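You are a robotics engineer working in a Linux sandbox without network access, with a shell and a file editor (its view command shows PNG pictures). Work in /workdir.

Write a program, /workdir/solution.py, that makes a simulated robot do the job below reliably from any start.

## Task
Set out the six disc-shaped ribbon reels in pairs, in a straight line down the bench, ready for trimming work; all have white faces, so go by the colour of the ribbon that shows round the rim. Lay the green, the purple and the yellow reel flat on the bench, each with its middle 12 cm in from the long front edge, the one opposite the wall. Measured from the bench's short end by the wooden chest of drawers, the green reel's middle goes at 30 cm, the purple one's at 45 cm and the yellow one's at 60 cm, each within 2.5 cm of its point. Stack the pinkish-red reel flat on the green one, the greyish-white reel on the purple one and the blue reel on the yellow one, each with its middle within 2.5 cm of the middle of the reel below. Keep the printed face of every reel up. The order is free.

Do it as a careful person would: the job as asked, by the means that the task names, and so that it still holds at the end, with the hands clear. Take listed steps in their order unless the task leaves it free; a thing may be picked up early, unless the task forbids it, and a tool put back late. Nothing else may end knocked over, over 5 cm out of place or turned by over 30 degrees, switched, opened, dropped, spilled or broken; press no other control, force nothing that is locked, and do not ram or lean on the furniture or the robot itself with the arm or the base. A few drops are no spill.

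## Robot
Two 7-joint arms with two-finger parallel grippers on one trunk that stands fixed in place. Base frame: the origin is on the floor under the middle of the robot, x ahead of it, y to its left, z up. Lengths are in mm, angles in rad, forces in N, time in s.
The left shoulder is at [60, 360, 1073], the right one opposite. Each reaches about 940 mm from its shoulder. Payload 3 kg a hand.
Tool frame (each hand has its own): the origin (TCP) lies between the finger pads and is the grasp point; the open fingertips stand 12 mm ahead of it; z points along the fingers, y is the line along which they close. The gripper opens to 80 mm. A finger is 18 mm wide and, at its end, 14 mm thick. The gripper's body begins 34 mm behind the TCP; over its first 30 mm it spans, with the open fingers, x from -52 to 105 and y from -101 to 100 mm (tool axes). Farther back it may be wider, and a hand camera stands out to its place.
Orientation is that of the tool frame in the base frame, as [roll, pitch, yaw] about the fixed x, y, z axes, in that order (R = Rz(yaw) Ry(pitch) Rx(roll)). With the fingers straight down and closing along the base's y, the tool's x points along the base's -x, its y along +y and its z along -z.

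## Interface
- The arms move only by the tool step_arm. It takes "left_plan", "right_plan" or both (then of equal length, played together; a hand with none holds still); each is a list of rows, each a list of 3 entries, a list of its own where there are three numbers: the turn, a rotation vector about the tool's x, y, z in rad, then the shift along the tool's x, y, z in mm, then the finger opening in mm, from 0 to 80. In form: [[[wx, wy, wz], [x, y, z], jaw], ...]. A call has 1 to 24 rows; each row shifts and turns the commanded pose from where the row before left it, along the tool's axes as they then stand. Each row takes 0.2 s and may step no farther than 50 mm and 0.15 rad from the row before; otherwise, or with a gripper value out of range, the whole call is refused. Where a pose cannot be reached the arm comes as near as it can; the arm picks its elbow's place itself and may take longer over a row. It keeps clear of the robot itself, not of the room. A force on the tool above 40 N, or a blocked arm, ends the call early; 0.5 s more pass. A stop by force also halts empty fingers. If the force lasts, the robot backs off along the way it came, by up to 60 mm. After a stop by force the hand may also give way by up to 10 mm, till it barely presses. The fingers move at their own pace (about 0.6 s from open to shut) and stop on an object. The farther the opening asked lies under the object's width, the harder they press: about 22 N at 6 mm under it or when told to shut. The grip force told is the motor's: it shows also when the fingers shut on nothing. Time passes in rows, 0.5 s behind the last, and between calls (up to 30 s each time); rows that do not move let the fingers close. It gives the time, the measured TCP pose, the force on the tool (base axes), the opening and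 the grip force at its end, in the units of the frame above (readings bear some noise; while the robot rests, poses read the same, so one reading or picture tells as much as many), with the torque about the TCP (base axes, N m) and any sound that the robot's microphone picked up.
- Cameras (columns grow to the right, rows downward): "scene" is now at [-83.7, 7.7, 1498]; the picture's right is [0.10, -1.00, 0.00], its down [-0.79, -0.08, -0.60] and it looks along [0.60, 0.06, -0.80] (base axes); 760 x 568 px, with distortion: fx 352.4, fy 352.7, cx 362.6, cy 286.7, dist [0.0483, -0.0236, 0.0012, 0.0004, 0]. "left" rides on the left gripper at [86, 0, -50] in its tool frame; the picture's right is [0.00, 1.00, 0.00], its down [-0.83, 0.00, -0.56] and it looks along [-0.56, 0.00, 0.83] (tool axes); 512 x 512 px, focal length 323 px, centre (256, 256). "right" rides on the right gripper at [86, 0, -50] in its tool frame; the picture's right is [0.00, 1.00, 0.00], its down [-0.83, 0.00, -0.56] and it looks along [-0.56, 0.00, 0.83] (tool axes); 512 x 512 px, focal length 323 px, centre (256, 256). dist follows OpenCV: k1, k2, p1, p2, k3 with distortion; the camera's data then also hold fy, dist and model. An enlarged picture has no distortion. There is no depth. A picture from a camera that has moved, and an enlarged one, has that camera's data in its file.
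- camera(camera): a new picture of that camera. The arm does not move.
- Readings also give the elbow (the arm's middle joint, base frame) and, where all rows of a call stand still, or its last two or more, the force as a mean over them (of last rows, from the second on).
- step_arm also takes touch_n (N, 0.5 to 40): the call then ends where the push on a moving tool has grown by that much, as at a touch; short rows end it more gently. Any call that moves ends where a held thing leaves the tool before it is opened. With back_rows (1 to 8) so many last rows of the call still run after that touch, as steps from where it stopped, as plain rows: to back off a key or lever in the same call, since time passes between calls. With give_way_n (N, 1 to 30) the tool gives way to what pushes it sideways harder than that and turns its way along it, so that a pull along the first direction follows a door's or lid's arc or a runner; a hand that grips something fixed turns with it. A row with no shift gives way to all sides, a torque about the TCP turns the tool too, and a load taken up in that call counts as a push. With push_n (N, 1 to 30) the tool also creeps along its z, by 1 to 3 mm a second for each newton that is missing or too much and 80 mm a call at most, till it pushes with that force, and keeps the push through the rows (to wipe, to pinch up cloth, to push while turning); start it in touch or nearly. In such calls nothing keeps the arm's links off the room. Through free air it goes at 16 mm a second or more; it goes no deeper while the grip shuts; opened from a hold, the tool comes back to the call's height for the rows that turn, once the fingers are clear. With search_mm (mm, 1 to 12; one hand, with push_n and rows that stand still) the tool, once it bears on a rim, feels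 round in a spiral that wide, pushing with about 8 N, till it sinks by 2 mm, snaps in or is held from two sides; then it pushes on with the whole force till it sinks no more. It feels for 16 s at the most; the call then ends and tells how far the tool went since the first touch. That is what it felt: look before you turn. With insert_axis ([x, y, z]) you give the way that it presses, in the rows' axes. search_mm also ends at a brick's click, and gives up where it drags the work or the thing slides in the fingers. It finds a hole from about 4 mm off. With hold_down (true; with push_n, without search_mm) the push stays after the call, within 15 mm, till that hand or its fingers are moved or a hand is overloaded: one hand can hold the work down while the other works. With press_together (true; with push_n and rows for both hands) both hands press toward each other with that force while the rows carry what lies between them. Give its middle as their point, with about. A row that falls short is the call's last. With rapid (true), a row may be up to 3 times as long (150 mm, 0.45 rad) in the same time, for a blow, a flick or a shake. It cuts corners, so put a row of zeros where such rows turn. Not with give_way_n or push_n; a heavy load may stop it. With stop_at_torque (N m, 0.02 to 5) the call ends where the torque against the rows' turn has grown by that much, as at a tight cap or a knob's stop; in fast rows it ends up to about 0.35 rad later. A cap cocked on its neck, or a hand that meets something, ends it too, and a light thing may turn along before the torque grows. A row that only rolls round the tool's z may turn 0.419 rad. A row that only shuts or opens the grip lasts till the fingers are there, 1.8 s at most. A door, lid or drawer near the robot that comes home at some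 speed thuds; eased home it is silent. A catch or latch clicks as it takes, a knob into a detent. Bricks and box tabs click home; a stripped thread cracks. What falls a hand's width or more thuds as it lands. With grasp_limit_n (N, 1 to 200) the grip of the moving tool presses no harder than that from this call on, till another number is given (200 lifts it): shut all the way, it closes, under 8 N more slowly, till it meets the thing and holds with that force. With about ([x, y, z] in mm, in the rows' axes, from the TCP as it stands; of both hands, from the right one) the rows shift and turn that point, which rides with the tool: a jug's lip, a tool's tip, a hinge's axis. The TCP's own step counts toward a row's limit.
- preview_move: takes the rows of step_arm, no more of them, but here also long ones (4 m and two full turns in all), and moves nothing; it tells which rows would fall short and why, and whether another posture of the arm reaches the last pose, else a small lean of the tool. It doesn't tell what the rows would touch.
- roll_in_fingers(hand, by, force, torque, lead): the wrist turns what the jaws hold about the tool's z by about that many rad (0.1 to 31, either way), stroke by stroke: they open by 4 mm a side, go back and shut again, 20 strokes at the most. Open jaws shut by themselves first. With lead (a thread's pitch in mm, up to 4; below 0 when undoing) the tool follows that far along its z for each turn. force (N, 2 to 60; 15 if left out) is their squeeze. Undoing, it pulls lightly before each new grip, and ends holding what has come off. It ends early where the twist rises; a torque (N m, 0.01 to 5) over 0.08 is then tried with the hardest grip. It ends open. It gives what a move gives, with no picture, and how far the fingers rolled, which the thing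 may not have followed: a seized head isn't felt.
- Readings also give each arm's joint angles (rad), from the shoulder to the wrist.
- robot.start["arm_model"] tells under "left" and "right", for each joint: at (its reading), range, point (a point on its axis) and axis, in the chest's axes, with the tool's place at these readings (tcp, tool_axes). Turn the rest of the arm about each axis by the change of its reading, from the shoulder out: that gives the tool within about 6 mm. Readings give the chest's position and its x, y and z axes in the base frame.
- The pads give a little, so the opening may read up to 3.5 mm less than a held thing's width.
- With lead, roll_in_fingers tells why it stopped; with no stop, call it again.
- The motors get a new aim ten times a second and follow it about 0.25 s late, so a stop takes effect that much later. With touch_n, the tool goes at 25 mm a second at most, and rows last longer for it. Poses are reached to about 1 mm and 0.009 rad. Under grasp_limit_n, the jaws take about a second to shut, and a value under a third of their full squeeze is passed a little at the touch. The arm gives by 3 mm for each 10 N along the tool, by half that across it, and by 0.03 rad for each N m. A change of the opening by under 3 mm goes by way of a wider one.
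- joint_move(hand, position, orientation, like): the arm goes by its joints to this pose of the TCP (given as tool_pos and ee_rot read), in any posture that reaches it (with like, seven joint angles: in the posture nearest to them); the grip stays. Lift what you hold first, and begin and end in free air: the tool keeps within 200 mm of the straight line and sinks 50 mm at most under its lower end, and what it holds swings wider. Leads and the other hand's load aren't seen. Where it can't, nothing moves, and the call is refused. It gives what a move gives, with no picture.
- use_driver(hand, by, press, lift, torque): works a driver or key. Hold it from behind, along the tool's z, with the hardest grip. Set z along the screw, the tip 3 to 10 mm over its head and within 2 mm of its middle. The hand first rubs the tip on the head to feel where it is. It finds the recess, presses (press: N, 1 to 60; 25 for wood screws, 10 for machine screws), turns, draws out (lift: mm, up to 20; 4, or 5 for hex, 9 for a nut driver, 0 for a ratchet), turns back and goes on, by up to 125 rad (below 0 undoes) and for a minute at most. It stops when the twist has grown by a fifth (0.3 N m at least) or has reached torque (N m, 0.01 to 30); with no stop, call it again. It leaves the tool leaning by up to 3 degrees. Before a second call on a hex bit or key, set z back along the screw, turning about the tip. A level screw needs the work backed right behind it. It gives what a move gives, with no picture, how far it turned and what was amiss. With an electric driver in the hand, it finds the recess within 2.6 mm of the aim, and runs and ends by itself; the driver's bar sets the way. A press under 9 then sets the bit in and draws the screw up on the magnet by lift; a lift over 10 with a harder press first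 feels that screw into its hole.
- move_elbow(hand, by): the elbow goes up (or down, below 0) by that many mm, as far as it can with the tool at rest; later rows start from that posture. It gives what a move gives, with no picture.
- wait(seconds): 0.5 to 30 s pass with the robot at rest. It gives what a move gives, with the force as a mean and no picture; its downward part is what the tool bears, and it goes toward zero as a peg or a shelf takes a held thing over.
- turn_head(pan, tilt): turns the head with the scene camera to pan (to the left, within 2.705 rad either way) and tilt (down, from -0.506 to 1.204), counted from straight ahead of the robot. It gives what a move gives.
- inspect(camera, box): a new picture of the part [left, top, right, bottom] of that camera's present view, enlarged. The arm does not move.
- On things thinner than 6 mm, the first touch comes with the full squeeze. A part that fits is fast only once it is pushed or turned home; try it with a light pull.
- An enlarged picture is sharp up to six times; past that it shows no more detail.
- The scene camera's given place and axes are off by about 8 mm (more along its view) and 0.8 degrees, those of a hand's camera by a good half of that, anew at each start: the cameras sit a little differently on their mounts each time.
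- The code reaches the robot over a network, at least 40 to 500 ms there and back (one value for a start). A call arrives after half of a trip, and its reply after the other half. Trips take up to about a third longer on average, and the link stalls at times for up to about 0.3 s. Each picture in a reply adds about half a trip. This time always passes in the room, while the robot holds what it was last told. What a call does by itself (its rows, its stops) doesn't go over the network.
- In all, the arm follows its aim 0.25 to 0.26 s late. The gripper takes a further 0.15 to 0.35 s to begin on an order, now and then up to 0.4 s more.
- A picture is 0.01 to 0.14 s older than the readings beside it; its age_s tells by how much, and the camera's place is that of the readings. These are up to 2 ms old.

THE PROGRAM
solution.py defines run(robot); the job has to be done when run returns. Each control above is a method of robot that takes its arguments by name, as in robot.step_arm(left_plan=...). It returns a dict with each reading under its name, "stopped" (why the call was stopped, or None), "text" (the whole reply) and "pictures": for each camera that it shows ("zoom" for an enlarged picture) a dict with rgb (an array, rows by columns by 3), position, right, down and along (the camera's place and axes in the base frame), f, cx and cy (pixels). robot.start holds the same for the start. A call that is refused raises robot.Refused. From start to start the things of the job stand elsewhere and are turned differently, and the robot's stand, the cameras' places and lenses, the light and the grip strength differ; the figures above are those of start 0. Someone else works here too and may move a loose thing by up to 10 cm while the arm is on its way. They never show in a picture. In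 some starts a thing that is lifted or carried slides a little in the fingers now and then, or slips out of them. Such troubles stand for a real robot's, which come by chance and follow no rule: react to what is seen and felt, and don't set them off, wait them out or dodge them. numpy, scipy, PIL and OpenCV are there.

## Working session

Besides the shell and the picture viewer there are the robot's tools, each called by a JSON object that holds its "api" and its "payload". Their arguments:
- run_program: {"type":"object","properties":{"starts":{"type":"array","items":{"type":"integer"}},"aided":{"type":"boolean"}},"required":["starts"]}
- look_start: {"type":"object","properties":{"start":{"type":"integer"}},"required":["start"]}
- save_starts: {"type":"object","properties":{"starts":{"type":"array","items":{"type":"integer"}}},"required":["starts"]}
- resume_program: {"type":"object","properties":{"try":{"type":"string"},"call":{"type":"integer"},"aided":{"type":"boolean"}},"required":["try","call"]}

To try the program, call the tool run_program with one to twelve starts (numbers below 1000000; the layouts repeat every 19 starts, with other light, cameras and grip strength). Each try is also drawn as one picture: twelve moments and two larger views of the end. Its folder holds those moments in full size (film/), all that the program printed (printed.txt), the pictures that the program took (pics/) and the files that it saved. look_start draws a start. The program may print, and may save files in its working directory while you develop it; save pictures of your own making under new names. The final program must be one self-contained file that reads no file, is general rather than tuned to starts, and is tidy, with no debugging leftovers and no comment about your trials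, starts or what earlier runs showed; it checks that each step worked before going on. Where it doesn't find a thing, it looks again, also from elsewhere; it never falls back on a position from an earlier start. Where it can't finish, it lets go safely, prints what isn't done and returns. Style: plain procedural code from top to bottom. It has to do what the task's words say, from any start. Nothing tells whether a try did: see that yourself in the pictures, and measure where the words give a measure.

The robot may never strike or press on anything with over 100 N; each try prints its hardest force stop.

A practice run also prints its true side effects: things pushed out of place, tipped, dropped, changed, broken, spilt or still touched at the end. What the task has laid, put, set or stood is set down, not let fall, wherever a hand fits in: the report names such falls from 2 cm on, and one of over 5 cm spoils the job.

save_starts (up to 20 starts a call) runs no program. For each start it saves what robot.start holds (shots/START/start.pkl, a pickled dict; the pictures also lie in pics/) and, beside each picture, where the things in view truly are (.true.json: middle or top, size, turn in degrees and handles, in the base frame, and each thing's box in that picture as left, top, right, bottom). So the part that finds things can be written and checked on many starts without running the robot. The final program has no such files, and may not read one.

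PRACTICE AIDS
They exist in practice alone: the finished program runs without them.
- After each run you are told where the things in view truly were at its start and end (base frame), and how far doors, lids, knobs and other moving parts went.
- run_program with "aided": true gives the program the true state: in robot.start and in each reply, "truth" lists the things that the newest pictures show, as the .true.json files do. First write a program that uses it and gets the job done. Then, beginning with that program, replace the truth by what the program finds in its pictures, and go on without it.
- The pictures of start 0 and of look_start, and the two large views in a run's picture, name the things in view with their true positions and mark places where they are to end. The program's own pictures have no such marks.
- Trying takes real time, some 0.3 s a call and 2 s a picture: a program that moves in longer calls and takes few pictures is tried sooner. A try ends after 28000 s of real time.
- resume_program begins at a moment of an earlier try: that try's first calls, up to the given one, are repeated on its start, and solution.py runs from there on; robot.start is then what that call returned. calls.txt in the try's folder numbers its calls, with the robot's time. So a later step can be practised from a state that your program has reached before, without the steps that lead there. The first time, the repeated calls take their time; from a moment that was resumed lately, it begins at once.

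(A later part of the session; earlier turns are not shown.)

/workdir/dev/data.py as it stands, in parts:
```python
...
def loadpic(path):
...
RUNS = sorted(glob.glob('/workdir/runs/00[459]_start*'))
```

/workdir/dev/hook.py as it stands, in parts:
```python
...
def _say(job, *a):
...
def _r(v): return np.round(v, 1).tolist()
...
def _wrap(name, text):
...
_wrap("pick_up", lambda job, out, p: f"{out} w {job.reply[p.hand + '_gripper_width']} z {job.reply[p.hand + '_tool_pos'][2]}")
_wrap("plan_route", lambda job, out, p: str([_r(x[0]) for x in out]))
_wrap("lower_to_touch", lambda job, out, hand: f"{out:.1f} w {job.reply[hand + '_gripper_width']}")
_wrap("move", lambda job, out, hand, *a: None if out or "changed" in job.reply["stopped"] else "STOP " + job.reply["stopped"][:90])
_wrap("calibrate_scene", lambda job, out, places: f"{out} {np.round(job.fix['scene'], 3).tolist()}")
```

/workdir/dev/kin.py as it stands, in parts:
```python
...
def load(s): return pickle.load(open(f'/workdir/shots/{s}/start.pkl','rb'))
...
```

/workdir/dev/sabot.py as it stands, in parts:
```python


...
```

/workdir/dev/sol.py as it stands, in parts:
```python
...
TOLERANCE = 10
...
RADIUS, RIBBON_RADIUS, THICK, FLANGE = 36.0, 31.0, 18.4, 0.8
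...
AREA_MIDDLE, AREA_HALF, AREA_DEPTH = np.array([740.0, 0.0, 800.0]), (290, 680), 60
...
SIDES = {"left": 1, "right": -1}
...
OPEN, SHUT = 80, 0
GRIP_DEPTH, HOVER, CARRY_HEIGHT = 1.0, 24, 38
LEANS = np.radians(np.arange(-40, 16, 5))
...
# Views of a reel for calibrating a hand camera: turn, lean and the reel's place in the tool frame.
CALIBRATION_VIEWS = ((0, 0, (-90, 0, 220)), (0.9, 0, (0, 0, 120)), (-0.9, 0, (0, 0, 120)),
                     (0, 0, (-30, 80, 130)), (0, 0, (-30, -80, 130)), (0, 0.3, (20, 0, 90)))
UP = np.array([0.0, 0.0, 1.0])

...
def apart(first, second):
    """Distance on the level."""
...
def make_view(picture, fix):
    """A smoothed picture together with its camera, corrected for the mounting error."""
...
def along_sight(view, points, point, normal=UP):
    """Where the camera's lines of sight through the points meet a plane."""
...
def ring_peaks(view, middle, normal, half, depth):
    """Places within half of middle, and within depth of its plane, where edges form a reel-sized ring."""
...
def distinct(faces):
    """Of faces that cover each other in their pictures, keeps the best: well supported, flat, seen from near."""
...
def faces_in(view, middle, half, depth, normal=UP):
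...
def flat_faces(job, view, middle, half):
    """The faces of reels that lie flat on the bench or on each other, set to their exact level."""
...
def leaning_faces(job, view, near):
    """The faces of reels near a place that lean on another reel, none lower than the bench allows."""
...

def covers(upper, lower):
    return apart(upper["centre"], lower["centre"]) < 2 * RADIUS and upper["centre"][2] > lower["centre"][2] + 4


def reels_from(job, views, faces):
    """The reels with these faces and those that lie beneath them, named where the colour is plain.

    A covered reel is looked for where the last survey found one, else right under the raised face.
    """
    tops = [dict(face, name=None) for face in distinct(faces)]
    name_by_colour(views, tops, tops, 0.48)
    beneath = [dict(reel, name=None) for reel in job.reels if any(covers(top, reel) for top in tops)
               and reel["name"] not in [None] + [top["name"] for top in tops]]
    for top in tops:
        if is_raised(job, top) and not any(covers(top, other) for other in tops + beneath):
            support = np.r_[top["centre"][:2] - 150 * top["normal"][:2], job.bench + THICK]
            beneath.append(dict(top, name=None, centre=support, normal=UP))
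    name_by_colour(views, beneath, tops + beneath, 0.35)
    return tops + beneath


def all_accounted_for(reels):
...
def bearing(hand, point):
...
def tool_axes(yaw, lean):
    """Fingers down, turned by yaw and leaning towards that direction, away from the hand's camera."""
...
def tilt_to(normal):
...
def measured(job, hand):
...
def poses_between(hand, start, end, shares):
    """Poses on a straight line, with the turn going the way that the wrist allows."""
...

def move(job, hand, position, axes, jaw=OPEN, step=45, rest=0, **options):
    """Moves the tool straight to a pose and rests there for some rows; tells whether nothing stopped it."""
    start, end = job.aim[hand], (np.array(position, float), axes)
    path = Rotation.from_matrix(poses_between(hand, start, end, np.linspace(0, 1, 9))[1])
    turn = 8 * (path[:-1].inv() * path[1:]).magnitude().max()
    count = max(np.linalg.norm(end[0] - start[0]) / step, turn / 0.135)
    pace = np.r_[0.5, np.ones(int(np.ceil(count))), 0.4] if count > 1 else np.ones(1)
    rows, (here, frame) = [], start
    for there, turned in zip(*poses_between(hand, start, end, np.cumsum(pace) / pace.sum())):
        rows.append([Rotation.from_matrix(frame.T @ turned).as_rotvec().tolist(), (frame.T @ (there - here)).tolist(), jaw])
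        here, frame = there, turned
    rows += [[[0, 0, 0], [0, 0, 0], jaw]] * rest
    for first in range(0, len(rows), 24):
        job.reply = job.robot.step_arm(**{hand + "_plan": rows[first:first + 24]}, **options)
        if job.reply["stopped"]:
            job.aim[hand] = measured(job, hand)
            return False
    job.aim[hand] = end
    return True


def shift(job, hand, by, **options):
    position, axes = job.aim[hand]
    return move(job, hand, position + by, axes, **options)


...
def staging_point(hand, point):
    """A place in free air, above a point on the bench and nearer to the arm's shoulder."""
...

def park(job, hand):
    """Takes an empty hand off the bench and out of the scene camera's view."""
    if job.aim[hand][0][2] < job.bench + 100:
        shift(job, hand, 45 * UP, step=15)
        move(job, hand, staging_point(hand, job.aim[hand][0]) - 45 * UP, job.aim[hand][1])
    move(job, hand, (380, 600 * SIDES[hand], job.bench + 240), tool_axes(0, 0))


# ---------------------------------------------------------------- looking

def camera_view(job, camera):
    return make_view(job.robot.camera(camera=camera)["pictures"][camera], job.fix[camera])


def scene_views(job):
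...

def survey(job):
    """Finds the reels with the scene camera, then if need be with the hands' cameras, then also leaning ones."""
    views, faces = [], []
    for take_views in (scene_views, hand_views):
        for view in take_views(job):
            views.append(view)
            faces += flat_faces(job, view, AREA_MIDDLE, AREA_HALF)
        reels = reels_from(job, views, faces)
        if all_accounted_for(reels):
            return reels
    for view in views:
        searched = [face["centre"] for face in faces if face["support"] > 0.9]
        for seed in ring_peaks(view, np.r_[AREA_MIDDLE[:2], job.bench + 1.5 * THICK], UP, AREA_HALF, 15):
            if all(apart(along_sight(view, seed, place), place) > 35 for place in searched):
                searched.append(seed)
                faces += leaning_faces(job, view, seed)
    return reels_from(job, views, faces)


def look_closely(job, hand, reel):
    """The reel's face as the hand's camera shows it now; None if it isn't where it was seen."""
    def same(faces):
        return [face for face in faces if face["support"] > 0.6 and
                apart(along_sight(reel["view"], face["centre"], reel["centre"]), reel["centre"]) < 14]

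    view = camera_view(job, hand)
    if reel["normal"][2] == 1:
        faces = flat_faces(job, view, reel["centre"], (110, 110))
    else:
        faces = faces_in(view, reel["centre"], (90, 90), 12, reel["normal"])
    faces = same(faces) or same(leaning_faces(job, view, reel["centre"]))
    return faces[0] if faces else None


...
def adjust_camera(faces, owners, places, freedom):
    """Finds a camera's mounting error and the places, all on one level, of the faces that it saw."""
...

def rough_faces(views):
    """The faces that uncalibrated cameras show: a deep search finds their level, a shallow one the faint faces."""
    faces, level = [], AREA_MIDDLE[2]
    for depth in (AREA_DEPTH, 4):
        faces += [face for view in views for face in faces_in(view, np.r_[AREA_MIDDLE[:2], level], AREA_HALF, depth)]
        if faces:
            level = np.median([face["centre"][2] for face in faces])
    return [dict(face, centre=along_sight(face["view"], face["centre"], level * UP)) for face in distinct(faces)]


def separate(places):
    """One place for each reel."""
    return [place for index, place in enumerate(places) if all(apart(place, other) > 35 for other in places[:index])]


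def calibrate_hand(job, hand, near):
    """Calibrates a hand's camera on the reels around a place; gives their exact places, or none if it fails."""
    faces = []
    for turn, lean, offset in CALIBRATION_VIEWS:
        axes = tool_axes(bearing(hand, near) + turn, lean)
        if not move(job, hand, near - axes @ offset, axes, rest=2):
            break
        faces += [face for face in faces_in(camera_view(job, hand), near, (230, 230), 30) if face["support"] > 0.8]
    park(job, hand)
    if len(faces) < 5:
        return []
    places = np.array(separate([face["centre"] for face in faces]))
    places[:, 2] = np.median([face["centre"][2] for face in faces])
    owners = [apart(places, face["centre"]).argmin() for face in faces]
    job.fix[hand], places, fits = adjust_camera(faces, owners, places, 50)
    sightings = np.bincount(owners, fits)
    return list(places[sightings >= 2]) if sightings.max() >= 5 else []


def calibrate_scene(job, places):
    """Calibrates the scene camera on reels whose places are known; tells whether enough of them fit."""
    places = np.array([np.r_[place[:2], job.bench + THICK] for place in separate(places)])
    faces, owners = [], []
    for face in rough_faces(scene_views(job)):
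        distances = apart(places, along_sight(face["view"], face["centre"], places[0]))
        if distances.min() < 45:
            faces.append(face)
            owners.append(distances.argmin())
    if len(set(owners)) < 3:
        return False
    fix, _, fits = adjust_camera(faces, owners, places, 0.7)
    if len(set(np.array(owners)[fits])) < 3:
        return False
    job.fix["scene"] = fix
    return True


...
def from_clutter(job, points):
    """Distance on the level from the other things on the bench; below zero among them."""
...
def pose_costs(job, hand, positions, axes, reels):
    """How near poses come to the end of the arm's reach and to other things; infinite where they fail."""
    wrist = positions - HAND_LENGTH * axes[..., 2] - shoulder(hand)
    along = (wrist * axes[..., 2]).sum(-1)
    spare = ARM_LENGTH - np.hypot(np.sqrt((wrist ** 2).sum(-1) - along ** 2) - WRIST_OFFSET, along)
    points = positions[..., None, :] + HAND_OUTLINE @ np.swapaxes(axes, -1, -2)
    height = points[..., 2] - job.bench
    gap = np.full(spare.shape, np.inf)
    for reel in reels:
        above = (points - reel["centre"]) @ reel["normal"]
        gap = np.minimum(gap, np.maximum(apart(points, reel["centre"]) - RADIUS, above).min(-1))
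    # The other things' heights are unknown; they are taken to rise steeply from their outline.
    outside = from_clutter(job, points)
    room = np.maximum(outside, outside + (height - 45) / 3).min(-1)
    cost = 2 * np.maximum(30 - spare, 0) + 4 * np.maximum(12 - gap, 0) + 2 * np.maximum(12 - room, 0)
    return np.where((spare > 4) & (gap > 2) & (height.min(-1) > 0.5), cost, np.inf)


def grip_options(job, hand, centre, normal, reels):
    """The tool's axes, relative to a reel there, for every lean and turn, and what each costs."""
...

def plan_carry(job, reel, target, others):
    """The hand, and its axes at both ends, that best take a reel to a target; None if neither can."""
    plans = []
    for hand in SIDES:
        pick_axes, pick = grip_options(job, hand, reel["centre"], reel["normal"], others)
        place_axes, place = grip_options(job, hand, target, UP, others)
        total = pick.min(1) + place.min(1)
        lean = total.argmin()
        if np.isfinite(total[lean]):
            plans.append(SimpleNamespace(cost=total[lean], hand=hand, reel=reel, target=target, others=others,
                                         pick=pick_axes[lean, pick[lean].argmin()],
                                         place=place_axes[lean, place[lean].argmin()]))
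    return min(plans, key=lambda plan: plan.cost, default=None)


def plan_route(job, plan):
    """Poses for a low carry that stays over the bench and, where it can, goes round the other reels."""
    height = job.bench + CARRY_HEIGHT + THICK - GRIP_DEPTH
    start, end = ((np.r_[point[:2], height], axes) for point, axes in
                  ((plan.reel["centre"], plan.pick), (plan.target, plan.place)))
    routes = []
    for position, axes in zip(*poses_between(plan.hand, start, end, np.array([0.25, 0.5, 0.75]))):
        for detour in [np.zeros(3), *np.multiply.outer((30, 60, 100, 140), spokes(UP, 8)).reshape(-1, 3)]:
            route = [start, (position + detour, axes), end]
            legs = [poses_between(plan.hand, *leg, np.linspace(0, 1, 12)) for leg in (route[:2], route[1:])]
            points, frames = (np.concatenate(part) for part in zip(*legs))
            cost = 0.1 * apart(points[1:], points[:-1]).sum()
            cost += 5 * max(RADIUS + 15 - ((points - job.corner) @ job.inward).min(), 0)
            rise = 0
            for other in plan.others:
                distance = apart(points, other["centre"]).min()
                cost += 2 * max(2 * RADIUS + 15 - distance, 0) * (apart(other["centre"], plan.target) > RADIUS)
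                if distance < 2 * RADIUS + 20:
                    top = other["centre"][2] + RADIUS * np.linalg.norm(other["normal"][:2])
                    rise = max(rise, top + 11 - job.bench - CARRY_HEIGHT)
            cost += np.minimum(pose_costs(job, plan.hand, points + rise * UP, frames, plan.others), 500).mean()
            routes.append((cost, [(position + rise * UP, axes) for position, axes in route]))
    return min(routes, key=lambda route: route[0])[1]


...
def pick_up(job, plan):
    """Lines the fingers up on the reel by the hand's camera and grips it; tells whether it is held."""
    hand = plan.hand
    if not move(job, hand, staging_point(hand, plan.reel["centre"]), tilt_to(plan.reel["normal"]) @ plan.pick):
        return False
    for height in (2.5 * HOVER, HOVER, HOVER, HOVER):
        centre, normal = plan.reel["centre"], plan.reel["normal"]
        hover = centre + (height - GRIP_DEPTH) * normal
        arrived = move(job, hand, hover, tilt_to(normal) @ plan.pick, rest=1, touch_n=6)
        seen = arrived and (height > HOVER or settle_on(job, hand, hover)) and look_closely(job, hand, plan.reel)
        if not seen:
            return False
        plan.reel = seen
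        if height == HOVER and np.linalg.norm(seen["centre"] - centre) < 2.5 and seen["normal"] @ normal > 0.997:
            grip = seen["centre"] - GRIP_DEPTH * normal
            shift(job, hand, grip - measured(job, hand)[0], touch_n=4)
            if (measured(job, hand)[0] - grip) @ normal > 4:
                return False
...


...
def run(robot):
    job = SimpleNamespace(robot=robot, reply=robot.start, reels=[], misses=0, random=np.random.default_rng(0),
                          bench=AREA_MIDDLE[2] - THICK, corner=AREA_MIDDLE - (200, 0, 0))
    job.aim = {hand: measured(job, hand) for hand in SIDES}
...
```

```bash
cd /workdir/dev && cp sol.py sol_v1.py && python - <<'EOF'
s=open('sol.py').read()
def rep(old,new):
    global s
    assert s.count(old)==1,(s.count(old),old)
    s=s.replace(old,new)
def between(a,b,new):
    rep(s[s.index(a):s.index(b,s.index(a))],new)

between("CALIBRATION_VIEWS = ","UP = np.array",'''CALIBRATION_VIEWS = ((0, 0, (-90, 0, 220)), (0, 0, (-30, 80, 130)), (0.9, 0, (0, 0, 120)),
                     (0.9, 0.45, (20, 0, 100)), (0, 0.45, (20, 0, 100)), (-0.9, 0.45, (20, 0, 100)),
                     (-0.9, 0, (0, 0, 120)), (0, 0, (-30, -80, 130)))
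''')
between("def rough_faces(","def separate(",'''def rough_faces(views, middle=AREA_MIDDLE, half=AREA_HALF):
    """The faces that uncalibrated cameras show: a deep search finds their level, a shallow one the faint faces."""
    found, level = [[] for _ in views], middle[2]
    for depth in (AREA_DEPTH, 4):
        found = [distinct(faces + faces_in(view, np.r_[middle[:2], level], half, depth))
                 for view, faces in zip(views, found)]
        if any(found):
            level = np.median([face["centre"][2] for faces in found for face in faces])
    return [dict(face, centre=along_sight(face["view"], face["centre"], level * UP))
            for faces in found for face in faces if abs(face["centre"][2] - level) < 25]


''')
between("def calibrate_hand(","def calibrate_scene(",'''def calibrate_hand(job, hand, near):
    """Calibrates a hand's camera on the reels around a place; gives their exact places, or none if it fails."""
    views = []
    for turn, lean, offset in CALIBRATION_VIEWS:
        axes = tool_axes(bearing(hand, near) + turn, lean)
        if not move(job, hand, near - axes @ offset, axes, rest=2) and job.reply["stopped"]:
            break
        views.append(camera_view(job, hand))
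    park(job, hand)
    faces = [face for face in rough_faces(views, near, (230, 230)) if face["support"] > 0.8]
    if not faces:
        return []
    places = np.array(separate([face["centre"] for face in faces]))
    owners = [apart(places, face["centre"]).argmin() for face in faces]
    job.fix[hand], places, fits = adjust_camera(faces, owners, places, 50)
    sightings = np.bincount(owners, fits)
    return list(places[sightings >= 2]) if sightings.max() >= 6 else []


''')
between("def covers(","def reels_from(",'''def covers(upper, lower):
    span = 2 * RADIUS + (8 if upper["normal"][2] < 1 else -TOLERANCE)
    return apart(upper["centre"], lower["centre"]) < span and upper["centre"][2] > lower["centre"][2] + 4


''')
between("def move(","def shift(",'''def rows_along(hand, start, end, shares, jaw):
    """The rows that lead the tool through the poses at these shares of its way."""
    rows, (here, frame) = [], start
    for there, turned in zip(*poses_between(hand, start, end, shares)):
        turn = Rotation.from_matrix(frame.T @ turned).as_rotvec()
        rows.append([turn.tolist(), (frame.T @ (there - here)).tolist(), jaw])
        here, frame = there, turned
    return rows


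def move(job, hand, position, axes, jaw=OPEN, step=45, rest=0, **options):
    """Moves the tool straight to a pose and rests there for some rows; tells whether it got there."""
    start, end = job.aim[hand], (np.array(position, float), axes)
    path = Rotation.from_matrix(poses_between(hand, start, end, np.linspace(0, 1, 9))[1])
    turn = 8 * (path[:-1].inv() * path[1:]).magnitude().max()
    count = max(np.linalg.norm(end[0] - start[0]) / step, turn / 0.135)
    pace = np.r_[0.5, np.ones(int(np.ceil(count))), 0.4] if count > 1 else np.ones(1)
    rows = rows_along(hand, start, end, np.cumsum(pace) / pace.sum(), jaw) + [[[0, 0, 0], [0, 0, 0], jaw]] * rest
    for first in range(0, len(rows), 24):
        job.reply = job.robot.step_arm(**{hand + "_plan": rows[first:first + 24]}, **options)
        hindered = job.reply["stopped"] or "out of reach" in job.reply["text"]
        if hindered:
            break
    arrived = not hindered and np.linalg.norm(measured(job, hand)[0] - end[0]) < 15
    job.aim[hand] = end if arrived else measured(job, hand)
    return arrived


''')
between("def park(","# ---------------------------------------------------------------- looking",'''def park(job, hand):
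    """Takes an empty hand off the bench and out of the scene camera's view."""
    if job.aim[hand][0][2] < job.bench + 100:
        shift(job, hand, 45 * UP, step=15)
        move(job, hand, staging_point(hand, job.aim[hand][0]) - 45 * UP, job.aim[hand][1])
    home = [380.0, 600.0 * SIDES[hand], float(job.bench) + 240]
    if not move(job, hand, home, tool_axes(0, 0)):
        move(job, hand, home, job.aim[hand][1])
        job.reply = job.robot.joint_move(hand=hand, position=home, orientation=[np.pi, 0, np.pi],
                                         like=list(job.robot.start[hand + "_joint angles"]))
        job.aim[hand] = measured(job, hand)


''')
between("def survey(","def look_closely(",'''def survey(job):
    """Finds the reels with the scene camera, then if need be with the hands' cameras, then also leaning ones."""
    def credible(faces):
        return [face for face in faces if face["support"] > 0.85 or from_clutter(job, face["centre"][None])[0] > 0]

    views, faces = [], []
    for take_views in (scene_views, hand_views):
        for view in take_views(job):
            views.append(view)
            faces += credible(flat_faces(job, view, AREA_MIDDLE, AREA_HALF))
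        reels = reels_from(job, views, faces)
        if all_accounted_for(reels):
            return reels
    for view in views:
        searched = [face["centre"] for face in faces if face["support"] > 0.9]
        for seed in ring_peaks(view, np.r_[AREA_MIDDLE[:2], job.bench + 1.5 * THICK], UP, AREA_HALF, 15):
            fresh = all(apart(along_sight(view, seed, place), place) > 35 for place in searched)
            if fresh and from_clutter(job, seed[None])[0] > -RADIUS:
                searched.append(seed)
                faces += credible(leaning_faces(job, view, seed))
    return reels_from(job, views, faces)


''')
rep('''    return np.where((spare > 4) & (gap > 2) & (height.min(-1) > 0.5), cost, np.inf)''',
    '''    steep = axes[..., 2, 2] < -0.75
    return np.where((spare > 4) & (gap > 2) & (height.min(-1) > 0.5) & steep, cost, np.inf)''')
between("def plan_carry(","def plan_route(",'''def plan_carry(job, reel, target, others):
    """The hand, and its axes at both ends, that best take a reel to a target; None if neither can."""
    plans = []
    for hand in SIDES:
        pick_axes, pick = grip_options(job, hand, reel["centre"], reel["normal"], others)
        place_axes, place = grip_options(job, hand, target, UP, others)
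        total = pick.min(1) + place.min(1)
        plans += [SimpleNamespace(cost=total[lean], hand=hand, reel=reel, target=target, others=others,
                                  pick=pick_axes[lean, pick[lean].argmin()],
                                  place=place_axes[lean, place[lean].argmin()])
                  for lean in np.flatnonzero(np.isfinite(total))]
    plans.sort(key=lambda plan: plan.cost)
    return next((plan for plan in plans[:5] if within_reach(job, plan)), None)


def within_reach(job, plan):
    """Asks the robot whether the arm can follow the plan all the way."""
    hand, centre, normal = plan.hand, plan.reel["centre"], plan.reel["normal"]
    approach = [staging_point(hand, centre), centre + FIRST_LOOK * normal, centre]
    stops = [job.aim[hand], *[(point, tilt_to(normal) @ plan.pick) for point in approach],
             *plan_route(job, plan), (plan.target, plan.place)]
    rows = [row for leg in zip(stops, stops[1:]) for row in rows_along(hand, *leg, np.arange(1, 4) / 3, OPEN)]
    return "fall short" not in job.robot.preview_move(**{hand + "_plan": rows})["text"]


''')
rep("GRIP_DEPTH, HOVER, CARRY_HEIGHT = 1.0, 24, 38","FIRST_LOOK, HOVER, GRIP_DEPTH, CARRY_HEIGHT = 60, 24, 1, 38")
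rep("for height in (2.5 * HOVER, HOVER","for height in (FIRST_LOOK, HOVER")
rep("corner=AREA_MIDDLE - (200, 0, 0))","corner=AREA_MIDDLE - (200, 0, 0), clutter=np.ones((1, 1)))")
open('sol.py','w').write(s)
h=open('hook.py').read()
h=h[:h.index('_wrap("move"')]+'''_wrap("move", lambda job, out, hand, *a: None if out or "changed" in (job.reply["stopped"] or "") else "STOP " + (job.reply["stopped"] or "short " + str([l for l in job.reply["text"].split("\\n") if "reach" in l]))[:190])
_wrap("calibrate_scene", lambda job, out, places: f"{out} {np.round(job.fix['scene'], 3).tolist()}")
_within = within_reach
def within_reach(job, plan):
    robot = job.robot
    def spy(**k):
        r = robot.preview_move(**k)
        if "fall short" in r["text"] or not _seen: _seen.append(1); _say(job, "PREVIEW", plan.hand, f"cost {plan.cost:.0f} lean {np.degrees(np.arccos(min(1, -plan.pick[2, 2]))):.0f}", r["text"][:260])
        return r
    job.robot = SimpleNamespace(preview_move=spy)
    try: return _within(job, plan)
    finally: job.robot = robot
_seen = []
'''
h=h.replace('''_wrap("plan_route", lambda job, out, p: str([_r(x[0]) for x in out]))\n''','')
open('hook.py','w').write(h)
EOF
cat > d7.py <<'EOF'
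from data import *; from sol import *
import time
from multiprocessing import Pool
cv2.setNumThreads(1)
def one(a):
    run,hand=a
    pics=[loadpic(p) for p in sorted(glob.glob(run+f'/pics/*_{hand}.png'))[1:7]]
    out=''
    for jit in ((0,0,0),(3,-4,6)):
        p=pics[1]; ax=np.array([p['right'],p['down'],p['along']]); t0=time.time()
        near=p['position']+np.array([0,0.83*86+0.56*170*-1,0.56*86+0.83*170])@ax*[1,1,1]+jit
        near[2]=pics[1]['position'][2]-170+jit[2]
        faces=[f for f in rough_faces([make_view(p,np.zeros(7)) for p in pics],near,(230,230)) if f['support']>0.8]
        places = np.array(separate([face["centre"] for face in faces]))
        owners = [apart(places, face["centre"]).argmin() for face in faces]
        fix,pl,fits=adjust_camera(faces, owners, places, 50); out+=f" {near[2]:.0f}: {pl[0,2]:.1f}({fits.sum()}/{len(fits)} max {np.bincount(owners,fits).max()},{time.time()-t0:.1f}s)"
    print(run[-11:],hand,out,flush=True)
if __name__=='__main__':
    runs=sorted(glob.glob('/workdir/runs/01[23]_start*'))
    Pool(2).map(one,[(r,h) for r in runs for h in SIDES],1)
EOF
time OMP_NUM_THREADS=1 python d7.py
```

```text
/012_start1 right  778: 796.5(6/6 max 5.0,7.9s) 784: 796.4(6/6 max 5.0,6.5s)
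/012_start1 left  775: 799.4(19/19 max 6.0,11.5s) 781: 799.5(19/19 max 6.0,9.0s)
012_start50 left  809: 798.0(19/19 max 6.0,7.6s) 815: 798.0(19/19 max 6.0,11.1s)
012_start50 right  809: 798.4(10/10 max 6.0,6.6s) 815: 798.4(10/10 max 6.0,8.3s)
013_start12 left  773: 797.5(17/17 max 6.0,10.2s) 779: 797.4(17/17 max 6.0,9.1s)
013_start12 right  772: 798.5(7/7 max 6.0,9.4s) 778: 798.3(7/7 max 6.0,8.5s)
013_start59 left  805: 798.3(19/19 max 6.0,9.1s) 811: 798.3(19/19 max 6.0,9.6s)
013_start59 right  804: 798.6(12/12 max 6.0,8.3s) 810: 798.6(12/12 max 6.0,9.6s)
/013_start7 right  787: 797.8(9/9 max 6.0,9.1s) 793: 797.8(9/9 max 6.0,7.8s)
/013_start7 left  787: 798.5(19/19 max 6.0,11.7s) 793: 798.5(19/19 max 6.0,10.4s)
/013_start9 left  790: 798.8(20/20 max 6.0,10.8s) 796: 798.8(19/19 max 6.0,11.2s)
/013_start9 right  790: 798.4(9/9 max 6.0,9.5s) 796: 798.4(9/9 max 6.0,9.4s)
real	1m54.411s
user	3m20.115s
sys	0m19.730s
```

```bash
cd /workdir/dev && sed -i 's/if sightings.max() >= 6 else/if sightings.max() >= 5 else/' sol.py && cat sol.py hook.py sabot.py > ../solution.py; cd .. && python -c "import solution" ; rm -f log.txt
```

```text
(no output)
```

{"api": "run_program", "payload": {"starts": [7,12,16], "aided": true}}

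```text
start 7: the program ran to its end; ended at 1138 s after 426 calls; force stops 0; side effects: none; picture: runs/015_start7/film.png
truly, at the start (base frame, mm): ribbon reel middle [729.0, -173.0, 789.0], turned 116.0 degrees; bench front strip top [770.0, 350.0, 780.0], turned -90.0 degrees; ribbon reel middle [720.0, 180.0, 789.0], turned -90.0 degrees; ribbon reel middle [870.0, 140.0, 789.0], turned 11.0 degrees; ribbon reel middle [860.0, -30.0, 789.0], turned -90.0 degrees; ribbon reel middle [737.0, 286.0, 789.0], turned -45.0 degrees; ribbon reel middle [882.0, 268.0, 789.0], turned 67.0 degrees; front machine stitch dial middle [1046.0, 192.0, 1010.0], turned to 0.0 degrees (shut 0.0, open 180.0); iron heat dial middle [955.0, -350.0, 865.0], turned to 0.0 degrees (shut 0.0, open 270.0); front machine stitch length dial middle [1046.0, 192.0, 944.0], turned to 40.0 degrees (shut 0.0, open 120.0); front machine reverse lever middle [1045.0, 192.0, 890.0], slid to -0.0 (shut 0.0, open 13.0); iron middle [955.0, -335.0, 862.0], turned -90.0 degrees; sewing pedal middle [971.0, -30.0, 810.0], turned to -0.0 degrees (shut 0.0, open 10.0); silicone iron rest middle [955.0, -326.0, 783.0], turned -90.0 degrees; foot control middle [980.0, -30.0, 791.0], turned -90.0 degrees
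truly, at the end (base frame, mm): ribbon reel middle [759.0, -245.0, 789.0], turned 110.0 degrees; bench front strip top [770.0, 350.0, 780.0], turned -90.0 degrees; ribbon reel middle [754.0, -96.0, 789.0], turned -157.0 degrees; ribbon reel middle [870.0, 140.0, 789.0], turned 11.0 degrees; ribbon reel middle [759.0, -244.0, 808.0], turned -98.0 degrees; ribbon reel middle [797.0, -14.0, 789.0], turned -41.0 degrees; ribbon reel middle [882.0, 268.0, 789.0], turned 67.0 degrees
truly, parts that move: front machine stitch dial turns from 0 (shut) to 180 (open) degrees: 0 at the start, 0 to 0 on the way, 0 at the end; iron heat dial turns from 0 (shut) to 270 (open) degrees: 0 at the start, 0 to 0 on the way, 0 at the end; front machine stitch length dial turns from 0 (shut) to 120 (open) degrees: 40 at the start, 40 to 40 on the way, 40 at the end; front machine reverse lever slides from 0 (shut) to 13 (open) mm: -0 at the start, -0 to -0 on the way, -0 at the end; sewing pedal turns from 0 (shut) to 10 (open) degrees: -0 at the start, -0 to -0 on the way, -0 at the end; front machine tension dial turns from 0 (shut) to 200 (open) degrees: 80 at the start, 80 to 80 on the way, 80 at the end; front machine power switch turns from 0 (shut) to 24 (open) degrees: -0 at the start, -0 to -0 on the way, -0 at the end; tweezers leg turns from 0 (shut) to 3 (open) degrees: -0 at the start, -0 to -0 on the way, -0 at the end
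Not done: these reels are not in place: grey, yellow, blue

start 12: the program ran to its end; ended at 727 s after 318 calls; force stops 0; side effects: none; picture: runs/015_start12/film.png
truly, at the start (base frame, mm): ribbon reel middle [632.0, -279.0, 789.0], turned -142.0 degrees; bench front strip top [670.0, 350.0, 780.0], turned -90.0 degrees; ribbon reel middle [620.0, 180.0, 789.0], turned -90.0 degrees; ribbon reel middle [741.0, 161.0, 789.0], turned -87.0 degrees; ribbon reel middle [743.0, -109.0, 789.0], turned 90.0 degrees; ribbon reel middle [655.0, 295.0, 789.0], turned -53.0 degrees; ribbon reel middle [774.0, 269.0, 789.0], turned 81.0 degrees; front machine stitch length dial middle [946.0, 192.0, 944.0], turned to 40.0 degrees (shut 0.0, open 120.0); front machine stitch dial middle [946.0, 192.0, 1010.0], turned to 0.0 degrees (shut 0.0, open 180.0); front machine reverse lever middle [945.0, 192.0, 890.0], slid to -0.0 (shut 0.0, open 13.0); iron heat dial middle [855.0, -350.0, 865.0], turned to 0.0 degrees (shut 0.0, open 270.0); sewing machine middle [1007.0, 298.0, 949.0], turned -90.0 degrees; tweezers leg middle [1008.0, 314.0, 865.0], turned to -0.0 degrees (shut 0.0, open 3.0); bent tweezers middle [1018.0, 324.0, 865.0], turned 62.0 degrees; sewing pedal middle [871.0, -30.0, 810.0], turned to -0.0 degrees (shut 0.0, open 10.0); front machine handwheel middle [1016.0, 122.0, 1000.0], turned to -0.0 degrees (shut 0.0, open 360.0)
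truly, at the end (base frame, mm): ribbon reel middle [661.0, -252.0, 789.0], turned -139.0 degrees; bench front strip top [670.0, 350.0, 780.0], turned -90.0 degrees; ribbon reel middle [659.0, -101.0, 789.0], turned -110.0 degrees; ribbon reel middle [658.0, 50.0, 789.0], turned -99.0 degrees; ribbon reel middle [661.0, -253.0, 808.0], turned 120.0 degrees; ribbon reel middle [658.0, -101.0, 808.0], turned -34.0 degrees; ribbon reel middle [658.0, 51.0, 808.0], turned 60.0 degrees
truly, parts that move: front machine stitch length dial turns from 0 (shut) to 120 (open) degrees: 40 at the start, 40 to 40 on the way, 40 at the end; front machine stitch dial turns from 0 (shut) to 180 (open) degrees: 0 at the start, 0 to 0 on the way, 0 at the end; front machine reverse lever slides from 0 (shut) to 13 (open) mm: -0 at the start, -0 to -0 on the way, -0 at the end; iron heat dial turns from 0 (shut) to 270 (open) degrees: 0 at the start, 0 to 0 on the way, 0 at the end; tweezers leg turns from 0 (shut) to 3 (open) degrees: -0 at the start, -0 to -0 on the way, -0 at the end; sewing pedal turns from 0 (shut) to 10 (open) degrees: -0 at the start, -0 to -0 on the way, -0 at the end; front machine handwheel turns from 0 (shut) to 360 (open) degrees: -0 at the start, -0 to -0 on the way, -0 at the end; front machine power switch turns from 0 (shut) to 24 (open) degrees: -0 at the start, -0 to -0 on the way, -0 at the end
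Done: all three pairs are in place.

start 16: the program ran to its end; ended at 758 s after 322 calls; force stops 0; side effects: none; picture: runs/015_start16/film.png
truly, at the start (base frame, mm): ribbon reel middle [789.0, -235.0, 789.0], turned 17.0 degrees; bench front strip top [770.0, 450.0, 780.0], turned -90.0 degrees; ribbon reel middle [750.0, 266.0, 789.0], turned 129.0 degrees; ribbon reel middle [860.0, 250.0, 789.0], turned -90.0 degrees; ribbon reel middle [861.0, 1.0, 789.0], turned -6.0 degrees; ribbon reel middle [745.0, 420.0, 789.0], turned 90.0 degrees; ribbon reel middle [860.0, 380.0, 789.0], turned -90.0 degrees
truly, at the end (base frame, mm): ribbon reel middle [762.0, -148.0, 789.0], turned 24.0 degrees; bench front strip top [770.0, 450.0, 780.0], turned -90.0 degrees; ribbon reel middle [758.0, 3.0, 789.0], turned 110.0 degrees; ribbon reel middle [759.0, 151.0, 789.0], turned -98.0 degrees; ribbon reel middle [760.0, -147.0, 808.0], turned -52.0 degrees; ribbon reel middle [758.0, 3.0, 808.0], turned 125.0 degrees; ribbon reel middle [758.0, 151.0, 808.0], turned -74.0 degrees
truly, parts that move: front machine stitch dial turns from 0 (shut) to 180 (open) degrees: 0 at the start, 0 to 0 on the way, 0 at the end; front machine stitch length dial turns from 0 (shut) to 120 (open) degrees: 40 at the start, 40 to 40 on the way, 40 at the end; front machine reverse lever slides from 0 (shut) to 13 (open) mm: -0 at the start, -0 to -0 on the way, -0 at the end; front machine tension dial turns from 0 (shut) to 200 (open) degrees: 80 at the start, 80 to 80 on the way, 80 at the end; sewing pedal turns from 0 (shut) to 10 (open) degrees: -0 at the start, -0 to -0 on the way, -0 at the end; tweezers leg turns from 0 (shut) to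 3 (open) degrees: -0 at the start, -0 to -0 on the way, -0 at the end; front machine bobbin cover slides from 0 (shut) to 32 (open) mm: 0 at the start, 0 to 0 on the way, 0 at the end; front machine handwheel turns from 0 (shut) to 360 (open) degrees: -0 at the start, -0 to -0 on the way, -0 at the end
Done: all three pairs are in place.
```

```bash
cd /workdir; cat > dev/show.sh <<'EOF'
#!/bin/bash
grep -vE "look_closely None\[[^n]*$|hand_views|pick_up True|lower_to_touch (79|81)[5-9]\.. w (69|70|71)" $1/log.txt | sed -E 's/([0-9]{2})\.[0-9]([],])/\1\2/g; s/, 79[6-9]\]/]/g; s/ +/ /g' | cut -c1-${2:-230}
EOF
chmod +x dev/show.sh; dev/show.sh runs/015_start7 | head -90
```

```text
 45 calibrate_hand left [[736, 286], [719, 180], [881, 268], [869, 140]] [14s]
 88 calibrate_hand right [[728, -171], [860, -28]] [9s]
 88 calibrate_scene True [-6.913, 2.532, -5.195, 0.002, -0.01, -0.014, -0.353] [7s]
 88 calibrate True bench 780.2 [37s]
 88 survey purple[719, 181] green[728, -171] grey[736, 287] red[859, -28] yellow[869, 141] blue[881, 269] [6s]
 88 measure_bench True [638, -546, 780] [6s]
 88 PREVIEW right cost 0 lean 0 every row is in reach
 88 next_plan right green[728, -171] -> [758, -246] cost 0 lean 0 yaw 16 9 
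 150 survey purple[719, 181] grey[736, 287] green[758, -244] red[859, -28] yellow[869, 141] blue[881, 269] [6s]
 150 next_plan right red[859, -28] -> [758, -244, 817] cost 95 lean 40 yaw 193 139 
 188 SABOTAGE red [769, -284, 817]
 226 survey purple[719, 180] grey[736, 286] yellow[869, 140] blue[881, 268] red[771, -295, 810] n[0.05, -0.38] green[758, -244] s0.89 [94s]
 226 next_plan right red[771, -295, 810] n[0.05, -0.38] -> [738, -396] cost 4 lean 0 yaw -35 -3 
 266 look_closely None[770, -295, 811] n[0.05, -0.39] 
 270 look_closely None[771, -295, 810] n[0.05, -0.39] 
 292 survey purple[719, 180] grey[736, 286] green[758, -243] red[738, -393] yellow[869, 141] blue[881, 269] [7s]
 292 next_plan right red[738, -393] -> [758, -243, 817] cost 26 lean 0 yaw -3 9 
 339 survey purple[719, 181] red[758, -241, 817] grey[736, 287] yellow[869, 141] blue[881, 269] green[758, -243] [6s]
 339 next_plan left purple[719, 181] -> [758, -96] cost 43 lean 20 yaw -145 -213 
 387 survey purple[753, -93] red[758, -241, 817] grey[736, 287] yellow[869, 141] blue[881, 269] green[758, -243] [5s]
 387 next_plan left grey[736, 287] -> [753, -93, 817] cost 58 lean 15 yaw -6 -33 
 419 SABOTAGE grey [723, -39, 817]
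 459 survey red[757, -241, 817] yellow[869, 141] blue[881, 269] grey[716, -35, 807] n[-0.16, 0.23] purple[753, -93] s0.83 green[758, -243] [97s]
 459 next_plan right grey[716, -35, 807] n[-0.16, 0.23] -> [828, -6.0] cost 77 lean 25 yaw 156 195 
 501 look_closely None[716, -35, 807] n[-0.17, 0.23] 
 505 look_closely None[716, -35, 807] n[-0.16, 0.23] 
 515 move STOP short ['right hand out of reach, approached as far as the arm can: row 4 (row 4: joint 1, 2 at its end (1 is at the shoulder); short by 7.0 mm and 0.017 rad)'] 
 517 move STOP short ['right hand out of reach, approached as far as the arm can: row 1 (row 1: joint 1, 2 at its end (1 is at the shoulder); short by 23.0 mm and 0.0 rad)'] 
 529 survey purple[754, -94] red[758, -241, 817] grey[796, -12] yellow[869, 141] blue[881, 269] green[758, -243] [7s]
 529 next_plan right grey[796, -12] -> [754, -94, 817] cost 57 lean 10 yaw 25 21 
 547 move STOP short ['right hand out of reach, approached as far as the arm can: row 4 (row 4: joint 1 at its end (1 is at the shoulder); short by 31.0 mm and 0.0 rad)'] 
 547 pick_up False w 80.0 z 889.2 
 554 survey purple[754, -94] red[758, -241, 817] grey[796, -12] yellow[869, 141] blue[881, 269] green[758, -243] [7s]
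 554 next_plan right grey[796, -12] -> [754, -94, 817] cost 63 lean 10 yaw 35 -19 
 572 move STOP short ['right hand out of reach, approached as far as the arm can: row 4 (row 4: joint 1 at its end (1 is at the shoulder); short by 33.0 mm and 0.0 rad)'] 
 572 pick_up False w 80.0 z 889.8 
 578 survey purple[754, -94] red[758, -241, 817] grey[796, -12] yellow[869, 141] blue[881, 269] green[758, -243] [5s]
 578 next_plan right grey[796, -12] -> [754, -94, 817] cost 73 lean 15 yaw 15 -29 
 594 move STOP short ['right hand out of reach, approached as far as the arm can: row 4 (row 4: joint 1 at its end (1 is at the shoulder); short by 16.0 mm and 0.0 rad)'] 
 594 pick_up False w 80.0 z 878.2 
 602 survey purple[754, -94] red[758, -241, 817] grey[796, -12] yellow[869, 141] blue[881, 269] green[758, -243] [7s]
 602 next_plan right grey[796, -12] -> [754, -94, 817] cost 78 lean 10 yaw 55 -29 
 620 move STOP short ['right hand out of reach, approached as far as the arm can: row 4 (row 4: joint 1 at its end (1 is at the shoulder); short by 33.0 mm and 0.0 rad)'] 
 620 pick_up False w 80.0 z 890.2 
 625 survey purple[754, -94] red[758, -241, 817] grey[796, -12] yellow[869, 141] blue[881, 269] green[758, -243] [5s]
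 625 next_plan right grey[796, -12] -> [754, -94, 817] cost 66 lean 10 yaw 35 -9 
 640 move STOP short ['right hand out of reach, approached as far as the arm can: row 4 (row 4: joint 1 at its end (1 is at the shoulder); short by 31.0 mm and 0.0 rad)'] 
 640 pick_up False w 80.0 z 889.3 
 646 survey purple[754, -94] red[758, -241, 817] grey[796, -12] yellow[869, 141] blue[881, 269] green[758, -243] [8s]
 646 next_plan right grey[796, -12] -> [754, -94, 817] cost 72 lean 15 yaw 195 151 
 669 move STOP short ['right hand out of reach, approached as far as the arm can: row 4 (row 4: joint 1 at its end (1 is at the shoulder); short by 13.0 mm and 0.0 rad)'] 
 669 pick_up False w 80.0 z 876.0 
 682 survey purple[754, -94] red[758, -241, 817] grey[796, -12] yellow[869, 141] blue[881, 269] green[758, -243] [8s]
 682 next_plan right grey[796, -12] -> [754, -94, 817] cost 81 lean 10 yaw 35 51 
 700 move STOP short ['right hand out of reach, approached as far as the arm can: row 4 (row 4: joint 1 at its end (1 is at the shoulder); short by 31.0 mm and 0.0 rad)'] 
 700 pick_up False w 80.0 z 888.4 
 706 survey purple[754, -94] red[758, -241, 817] grey[796, -12] yellow[869, 141] blue[881, 269] green[758, -243] [6s]
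 706 next_plan right grey[796, -12] -> [754, -94, 817] cost 82 lean 15 yaw 205 211 
 727 move STOP short ['right hand out of reach, approached as far as the arm can: row 4 (row 4: joint 1 at its end (1 is at the shoulder); short by 10.0 mm and 0.0 rad)'] 
 727 pick_up False w 80.0 z 874.2 
 730 move STOP short ['right hand out of reach, approached as far as the arm can: row 5 (row 5: joint 1 at its end (1 is at the shoulder); short by 5.0 mm and 0.0 rad)'] 
 739 survey purple[754, -94] red[758, -241, 817] grey[796, -12] yellow[869, 141] blue[881, 269] green[758, -243] [8s]
 739 next_plan right grey[796, -12] -> [754, -94, 817] cost 84 lean 15 yaw 35 -29 
 759 move STOP short ['right hand out of reach, approached as far as the arm can: row 4 (row 4: joint 1 at its end (1 is at the shoulder); short by 6.0 mm and 0.0 rad)'] 
 759 pick_up False w 80.0 z 871.9 
 769 survey purple[754, -94] red[758, -241, 817] grey[796, -12] yellow[869, 141] blue[881, 269] green[758, -243] [7s]
 769 next_plan right grey[796, -12] -> [754, -94, 817] cost 81 lean 15 yaw 45 61 
 787 move STOP short ['right hand out of reach, approached as far as the arm can: row 4 (row 4: joint 1 at its end (1 is at the shoulder); short by 8.0 mm and 0.0 rad)'] 
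 787 pick_up False w 80.0 z 871.0 
 796 survey purple[754, -94] red[758, -241, 817] grey[796, -12] yellow[869, 141] blue[881, 269] green[758, -243] [8s]
 796 next_plan right grey[796, -12] -> [754, -94, 817] cost 97 lean 10 yaw 45 51 
 814 move STOP short ['right hand out of reach, approached as far as the arm can: row 4 (row 4: joint 1 at its end (1 is at the shoulder); short by 32.0 mm and 0.0 rad)'] 
 814 pick_up False w 80.0 z 889.1 
 819 survey purple[754, -94] red[758, -241, 817] grey[796, -12] yellow[869, 141] blue[881, 269] green[758, -243] [6s]
 819 next_plan right grey[796, -12] -> [754, -94, 817] cost 61 lean 10 yaw 15 1 
 835 move STOP short ['right hand out of reach, approached as far as the arm can: row 4 (row 4: joint 1 at its end (1 is at the shoulder); short by 32.0 mm and 0.0 rad)'] 
 835 pick_up False w 80.0 z 891.7 
 841 survey purple[754, -94] red[758, -241, 817] grey[796, -12] yellow[869, 141] blue[881, 269] green[758, -243] [7s]
 841 next_plan right grey[796, -12] -> [754, -94, 817] cost 98 lean 10 yaw 55 51 
 859 move STOP short ['right hand out of reach, approached as far as the arm can: row 4 (row 4: joint 1 at its end (1 is at the shoulder); short by 32.0 mm and 0.0 rad)'] 
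 859 pick_up False w 80.0 z 889.9 
 864 survey purple[754, -94] red[758, -241, 817] grey[796, -12] yellow[869, 141] blue[881, 269] green[758, -243] [8s]
 864 next_plan right grey[796, -12] -> [754, -94, 817] cost 89 lean 15 yaw 215 161 
 887 move STOP short ['right hand out of reach, approached as far as the arm can: row 4 (row 4: joint 1 at its end (1 is at the shoulder); short by 7.0 mm and 0.0 rad)'] 
 887 pick_up False w 80.0 z 870.9 
 900 survey purple[754, -94] red[758, -241, 817] grey[796, -12] yellow[869, 141] blue[881, 269] green[758, -243] [8s]
 900 next_plan right grey[796, -12] -> [754, -94, 817] cost 110 lean 15 yaw 215 211 
 922 move STOP short ['right hand out of reach, approached as far as the arm can: row 4 (row 4: joint 1 at its end (1 is at the shoulder); short by 7.0 mm and 0.0 rad)'] 
 922 pick_up False w 80.0 z 872.0 
 934 survey purple[754, -94] red[758, -241, 817] grey[796, -12] yellow[869, 141] blue[881, 269] green[758, -243] [8s]
```

```bash
cd /workdir && for s in 12 16; do dev/show.sh runs/015_start$s 200 | grep -v " survey [^n]*$" | grep -E "calibrate_hand|PREVIEW|STOP|FAIL|NONE|False|SABO| n\[" | grep -v look_closely.None; echo; done
```

```text
 42 calibrate_hand left [[621, 179], [656, 294], [742, 160], [775, 268]] [15s]
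 82 calibrate_hand right [[632, -280], [743, -110]] [9s]
 82 PREVIEW right cost 0 lean 0 every row is in reach
 173 SABOTAGE red [717, -229, 817]
 208 survey purple[621, 179] grey[656, 294] yellow[742, 160] blue[774, 268] green[660, -253] red[721, -228, 809] n[0.26, 0.16] [109s]
 208 next_plan right red[721, -228, 809] n[0.26, 0.16] -> [670, -370] cost 1 lean 0 yaw 1 -1 
 393 SABOTAGE grey [660, -135, 817]
 578 SABOTAGE blue [620, 71, 817]
 615 survey grey[658, -101, 817] red[661, -254, 817] blue[602, 75, 810] n[-0.31, 0.1] yellow[659, 50] s0.83 purple[660, -101] green[661, -252] [120s]
 615 next_plan left blue[602, 75, 810] n[-0.31, 0.1] -> [670, 170] cost 0 lean 0 yaw -28 -17 

 44 calibrate_hand left [[744, 419], [748, 265], [859, 379], [859, 249]] [12s]
 86 calibrate_hand right [[787, -234]] [8s]
 86 PREVIEW right cost 0 lean 0 every row is in reach
 186 SABOTAGE red [782, -158, 816]
 372 SABOTAGE grey [764, 52, 816]
 406 survey red[757, -147, 816] blue[859, 379] yellow[858, 249] grey[768, 57, 810] n[0.08, 0.35] purple[757, 3.2] s0.85 green[760, -147] [87s]
 406 next_plan left grey[768, 57, 810] n[0.08, 0.35] -> [708, 152] cost 5 lean 0 yaw -93 -18 
 606 SABOTAGE blue [784, 97, 816]
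 642 survey red[757, -147, 816] grey[756, 3.3, 816] yellow[758, 151] blue[787, 92, 808] n[0.12, -0.27] purple[757, 3.0] green[760, -147] [83s]
 642 next_plan left blue[787, 92, 808] n[0.12, -0.27] -> [828, 242] cost 23 lean 15 yaw -60 -19 
```

```bash
cd /workdir/dev && python - <<'EOF'
from data import *
for r in RUNS[3:]:
    L=[e for e in json.load(open(r+'/log.json')) if e['tag']=='carry']
    print(r[-8:], ' '.join(f"{e['hand'][0]}({e['q'][0]:.1f},{e['q'][1]:.1f},{e['q'][2]:.1f})" for e in L))
EOF
cat > probe.py <<'EOF'


def run(robot):
    job = SimpleNamespace(robot=robot, reply=robot.start, bench=779.9)
    job.aim = {hand: measured(job, hand) for hand in SIDES}
    def show(tag, hand): print(tag, job.reply["t"], job.reply[hand + "_tool_pos"], job.reply[hand + "_ee_rot"], job.reply[hand + "_joint angles"], job.reply[hand + "_elbow"], job.reply["stopped"])
    for hand, side in SIDES.items():
        show("now", hand)
        job.reply = robot.joint_move(hand=hand, position=[380.0, 600.0 * side, 1020.0], orientation=[np.pi, 0, np.pi], like=[-0.6 * side, -0.4, 0, 2.6, 0, 0.9, -0.6 * side])
        job.aim[hand] = measured(job, hand); show("reset", hand)
        job.reply = robot.joint_move(hand=hand, position=[380.0, 600.0 * side, 1020.0], orientation=[np.pi, 0, np.pi], like=[-0.6 * side, -0.4, 0, 2.6, 0, 0.9, -0.6 * side])
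        show("again", hand)
    hand = "right"
    for k in range(3):
        c = np.array([796, -12, 860.]); axes = tool_axes(np.radians(25), np.radians(10))
        move(job, hand, staging_point(hand, c - 60 * UP), axes); show("staging", hand)
        move(job, hand, c, axes); show("look", hand)
        park(job, hand); show("park", hand)
EOF
cat sol.py probe.py > ../solution.py; awk '$2>525 && $2<548' ../runs/015_start7/calls.txt
```

```text
_start12 r(0.3,0.6,-0.1) r(0.3,0.6,-0.1) l(0.5,1.0,0.2) l(0.5,1.0,0.2) l(0.4,0.8,0.1) l(0.4,0.7,0.1) r(0.3,0.6,-0.1) l(0.5,0.8,0.2) l(0.4,0.8,0.2)
_start16 r(0.4,0.9,-0.1) l(0.3,1.3,0.5) l(0.4,1.0,0.1) l(0.4,1.0,0.1) l(0.3,0.9,0.0) l(0.3,0.8,-0.0) r(0.3,1.0,-0.1) l(0.4,0.9,0.1) l(0.3,1.0,-0.0)
5_start3 r(0.4,0.7,-0.1) l(0.6,1.0,0.2) l(0.4,0.7,0.1) l(0.4,0.8,0.1) l(0.4,0.8,0.1) l(0.3,0.7,0.1) l(0.3,0.6,0.0) r(0.4,0.7,-0.1) l(0.4,0.7,0.1) l(0.2,0.7,0.1)
5_start5 r(0.3,0.8,-0.1) l(0.5,1.2,0.4) l(0.5,1.1,0.1) l(0.5,1.1,0.1) l(0.3,0.8,0.1) l(0.4,0.8,0.0) r(0.4,0.7,-0.1) l(0.5,1.0,0.1) l(0.3,1.0,0.0)
5_start8 r(0.3,0.7,-0.1) r(0.1,0.7,0.1) l(0.5,1.1,0.2) l(0.5,1.0,0.1) l(0.3,0.8,0.1) l(0.1,1.0,-0.1) l(0.4,0.8,0.0) r(0.0,0.7,0.3) l(0.4,0.9,0.1) l(0.4,1.0,0.1)
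5_start9 r(0.3,0.7,-0.0) l(0.5,1.2,0.4) l(0.4,1.1,0.2) l(0.3,0.7,0.1) l(0.5,1.0,0.1) l(0.3,0.8,0.1) l(0.4,0.8,0.0) r(0.2,0.7,-0.0) l(0.4,0.9,0.1) l(0.4,0.8,0.1)
_start31 r(0.2,0.6,-0.0) r(0.2,0.6,0.0) l(0.5,1.0,0.2) l(0.5,1.0,0.2) l(0.4,0.8,0.1) l(0.4,0.7,0.1) r(0.1,0.6,0.0) l(0.5,0.8,0.2) l(0.4,0.8,0.2)
_start44 r(0.3,0.8,-0.1) l(0.5,1.2,0.4) l(0.5,1.1,0.1) l(0.5,1.0,0.1) l(0.3,0.8,0.1) l(0.4,0.8,0.0) r(0.3,0.7,-0.1) l(0.4,1.0,0.1) l(0.3,0.7,0.1)
_start47 r(0.3,0.7,-0.0) l(0.5,1.2,0.4) l(0.5,1.0,0.2) l(0.5,1.1,0.2) l(0.2,0.6,0.0) l(0.2,0.6,0.0) l(0.4,0.8,0.1) l(0.3,0.8,0.1) l(0.3,0.8,0.1) l(0.3,0.8,0.1) l(0.4,0.8,0.0) r(0.2,0.8,0.0) l(0.5,0.9,0.1) l(0.3,0.8,0.0)
_start50 r(0.3,0.6,-0.1) r(0.3,0.6,-0.1) l(0.5,1.0,0.2) l(0.5,1.0,0.2) l(0.4,0.8,0.1) l(0.4,0.7,0.1) r(0.2,0.6,-0.1) l(0.6,1.0,0.2) l(0.4,0.7,0.2)
_start59 r(0.3,0.8,-0.0) r(0.3,0.7,-0.0) l(0.4,1.0,0.2) l(0.4,0.9,0.1) l(0.3,0.8,0.1) l(0.3,0.7,0.0) r(0.3,0.8,0.0) l(0.5,0.9,0.1) l(0.2,0.8,0.0)
212 527.3 s step_arm
213 528.6 s step_arm
214 528.9 s inspect
215 529.3 s inspect
216 529.7 s inspect
217 537.9 s preview_move
218 542.8 s step_arm
219 547.2 s step_arm
```

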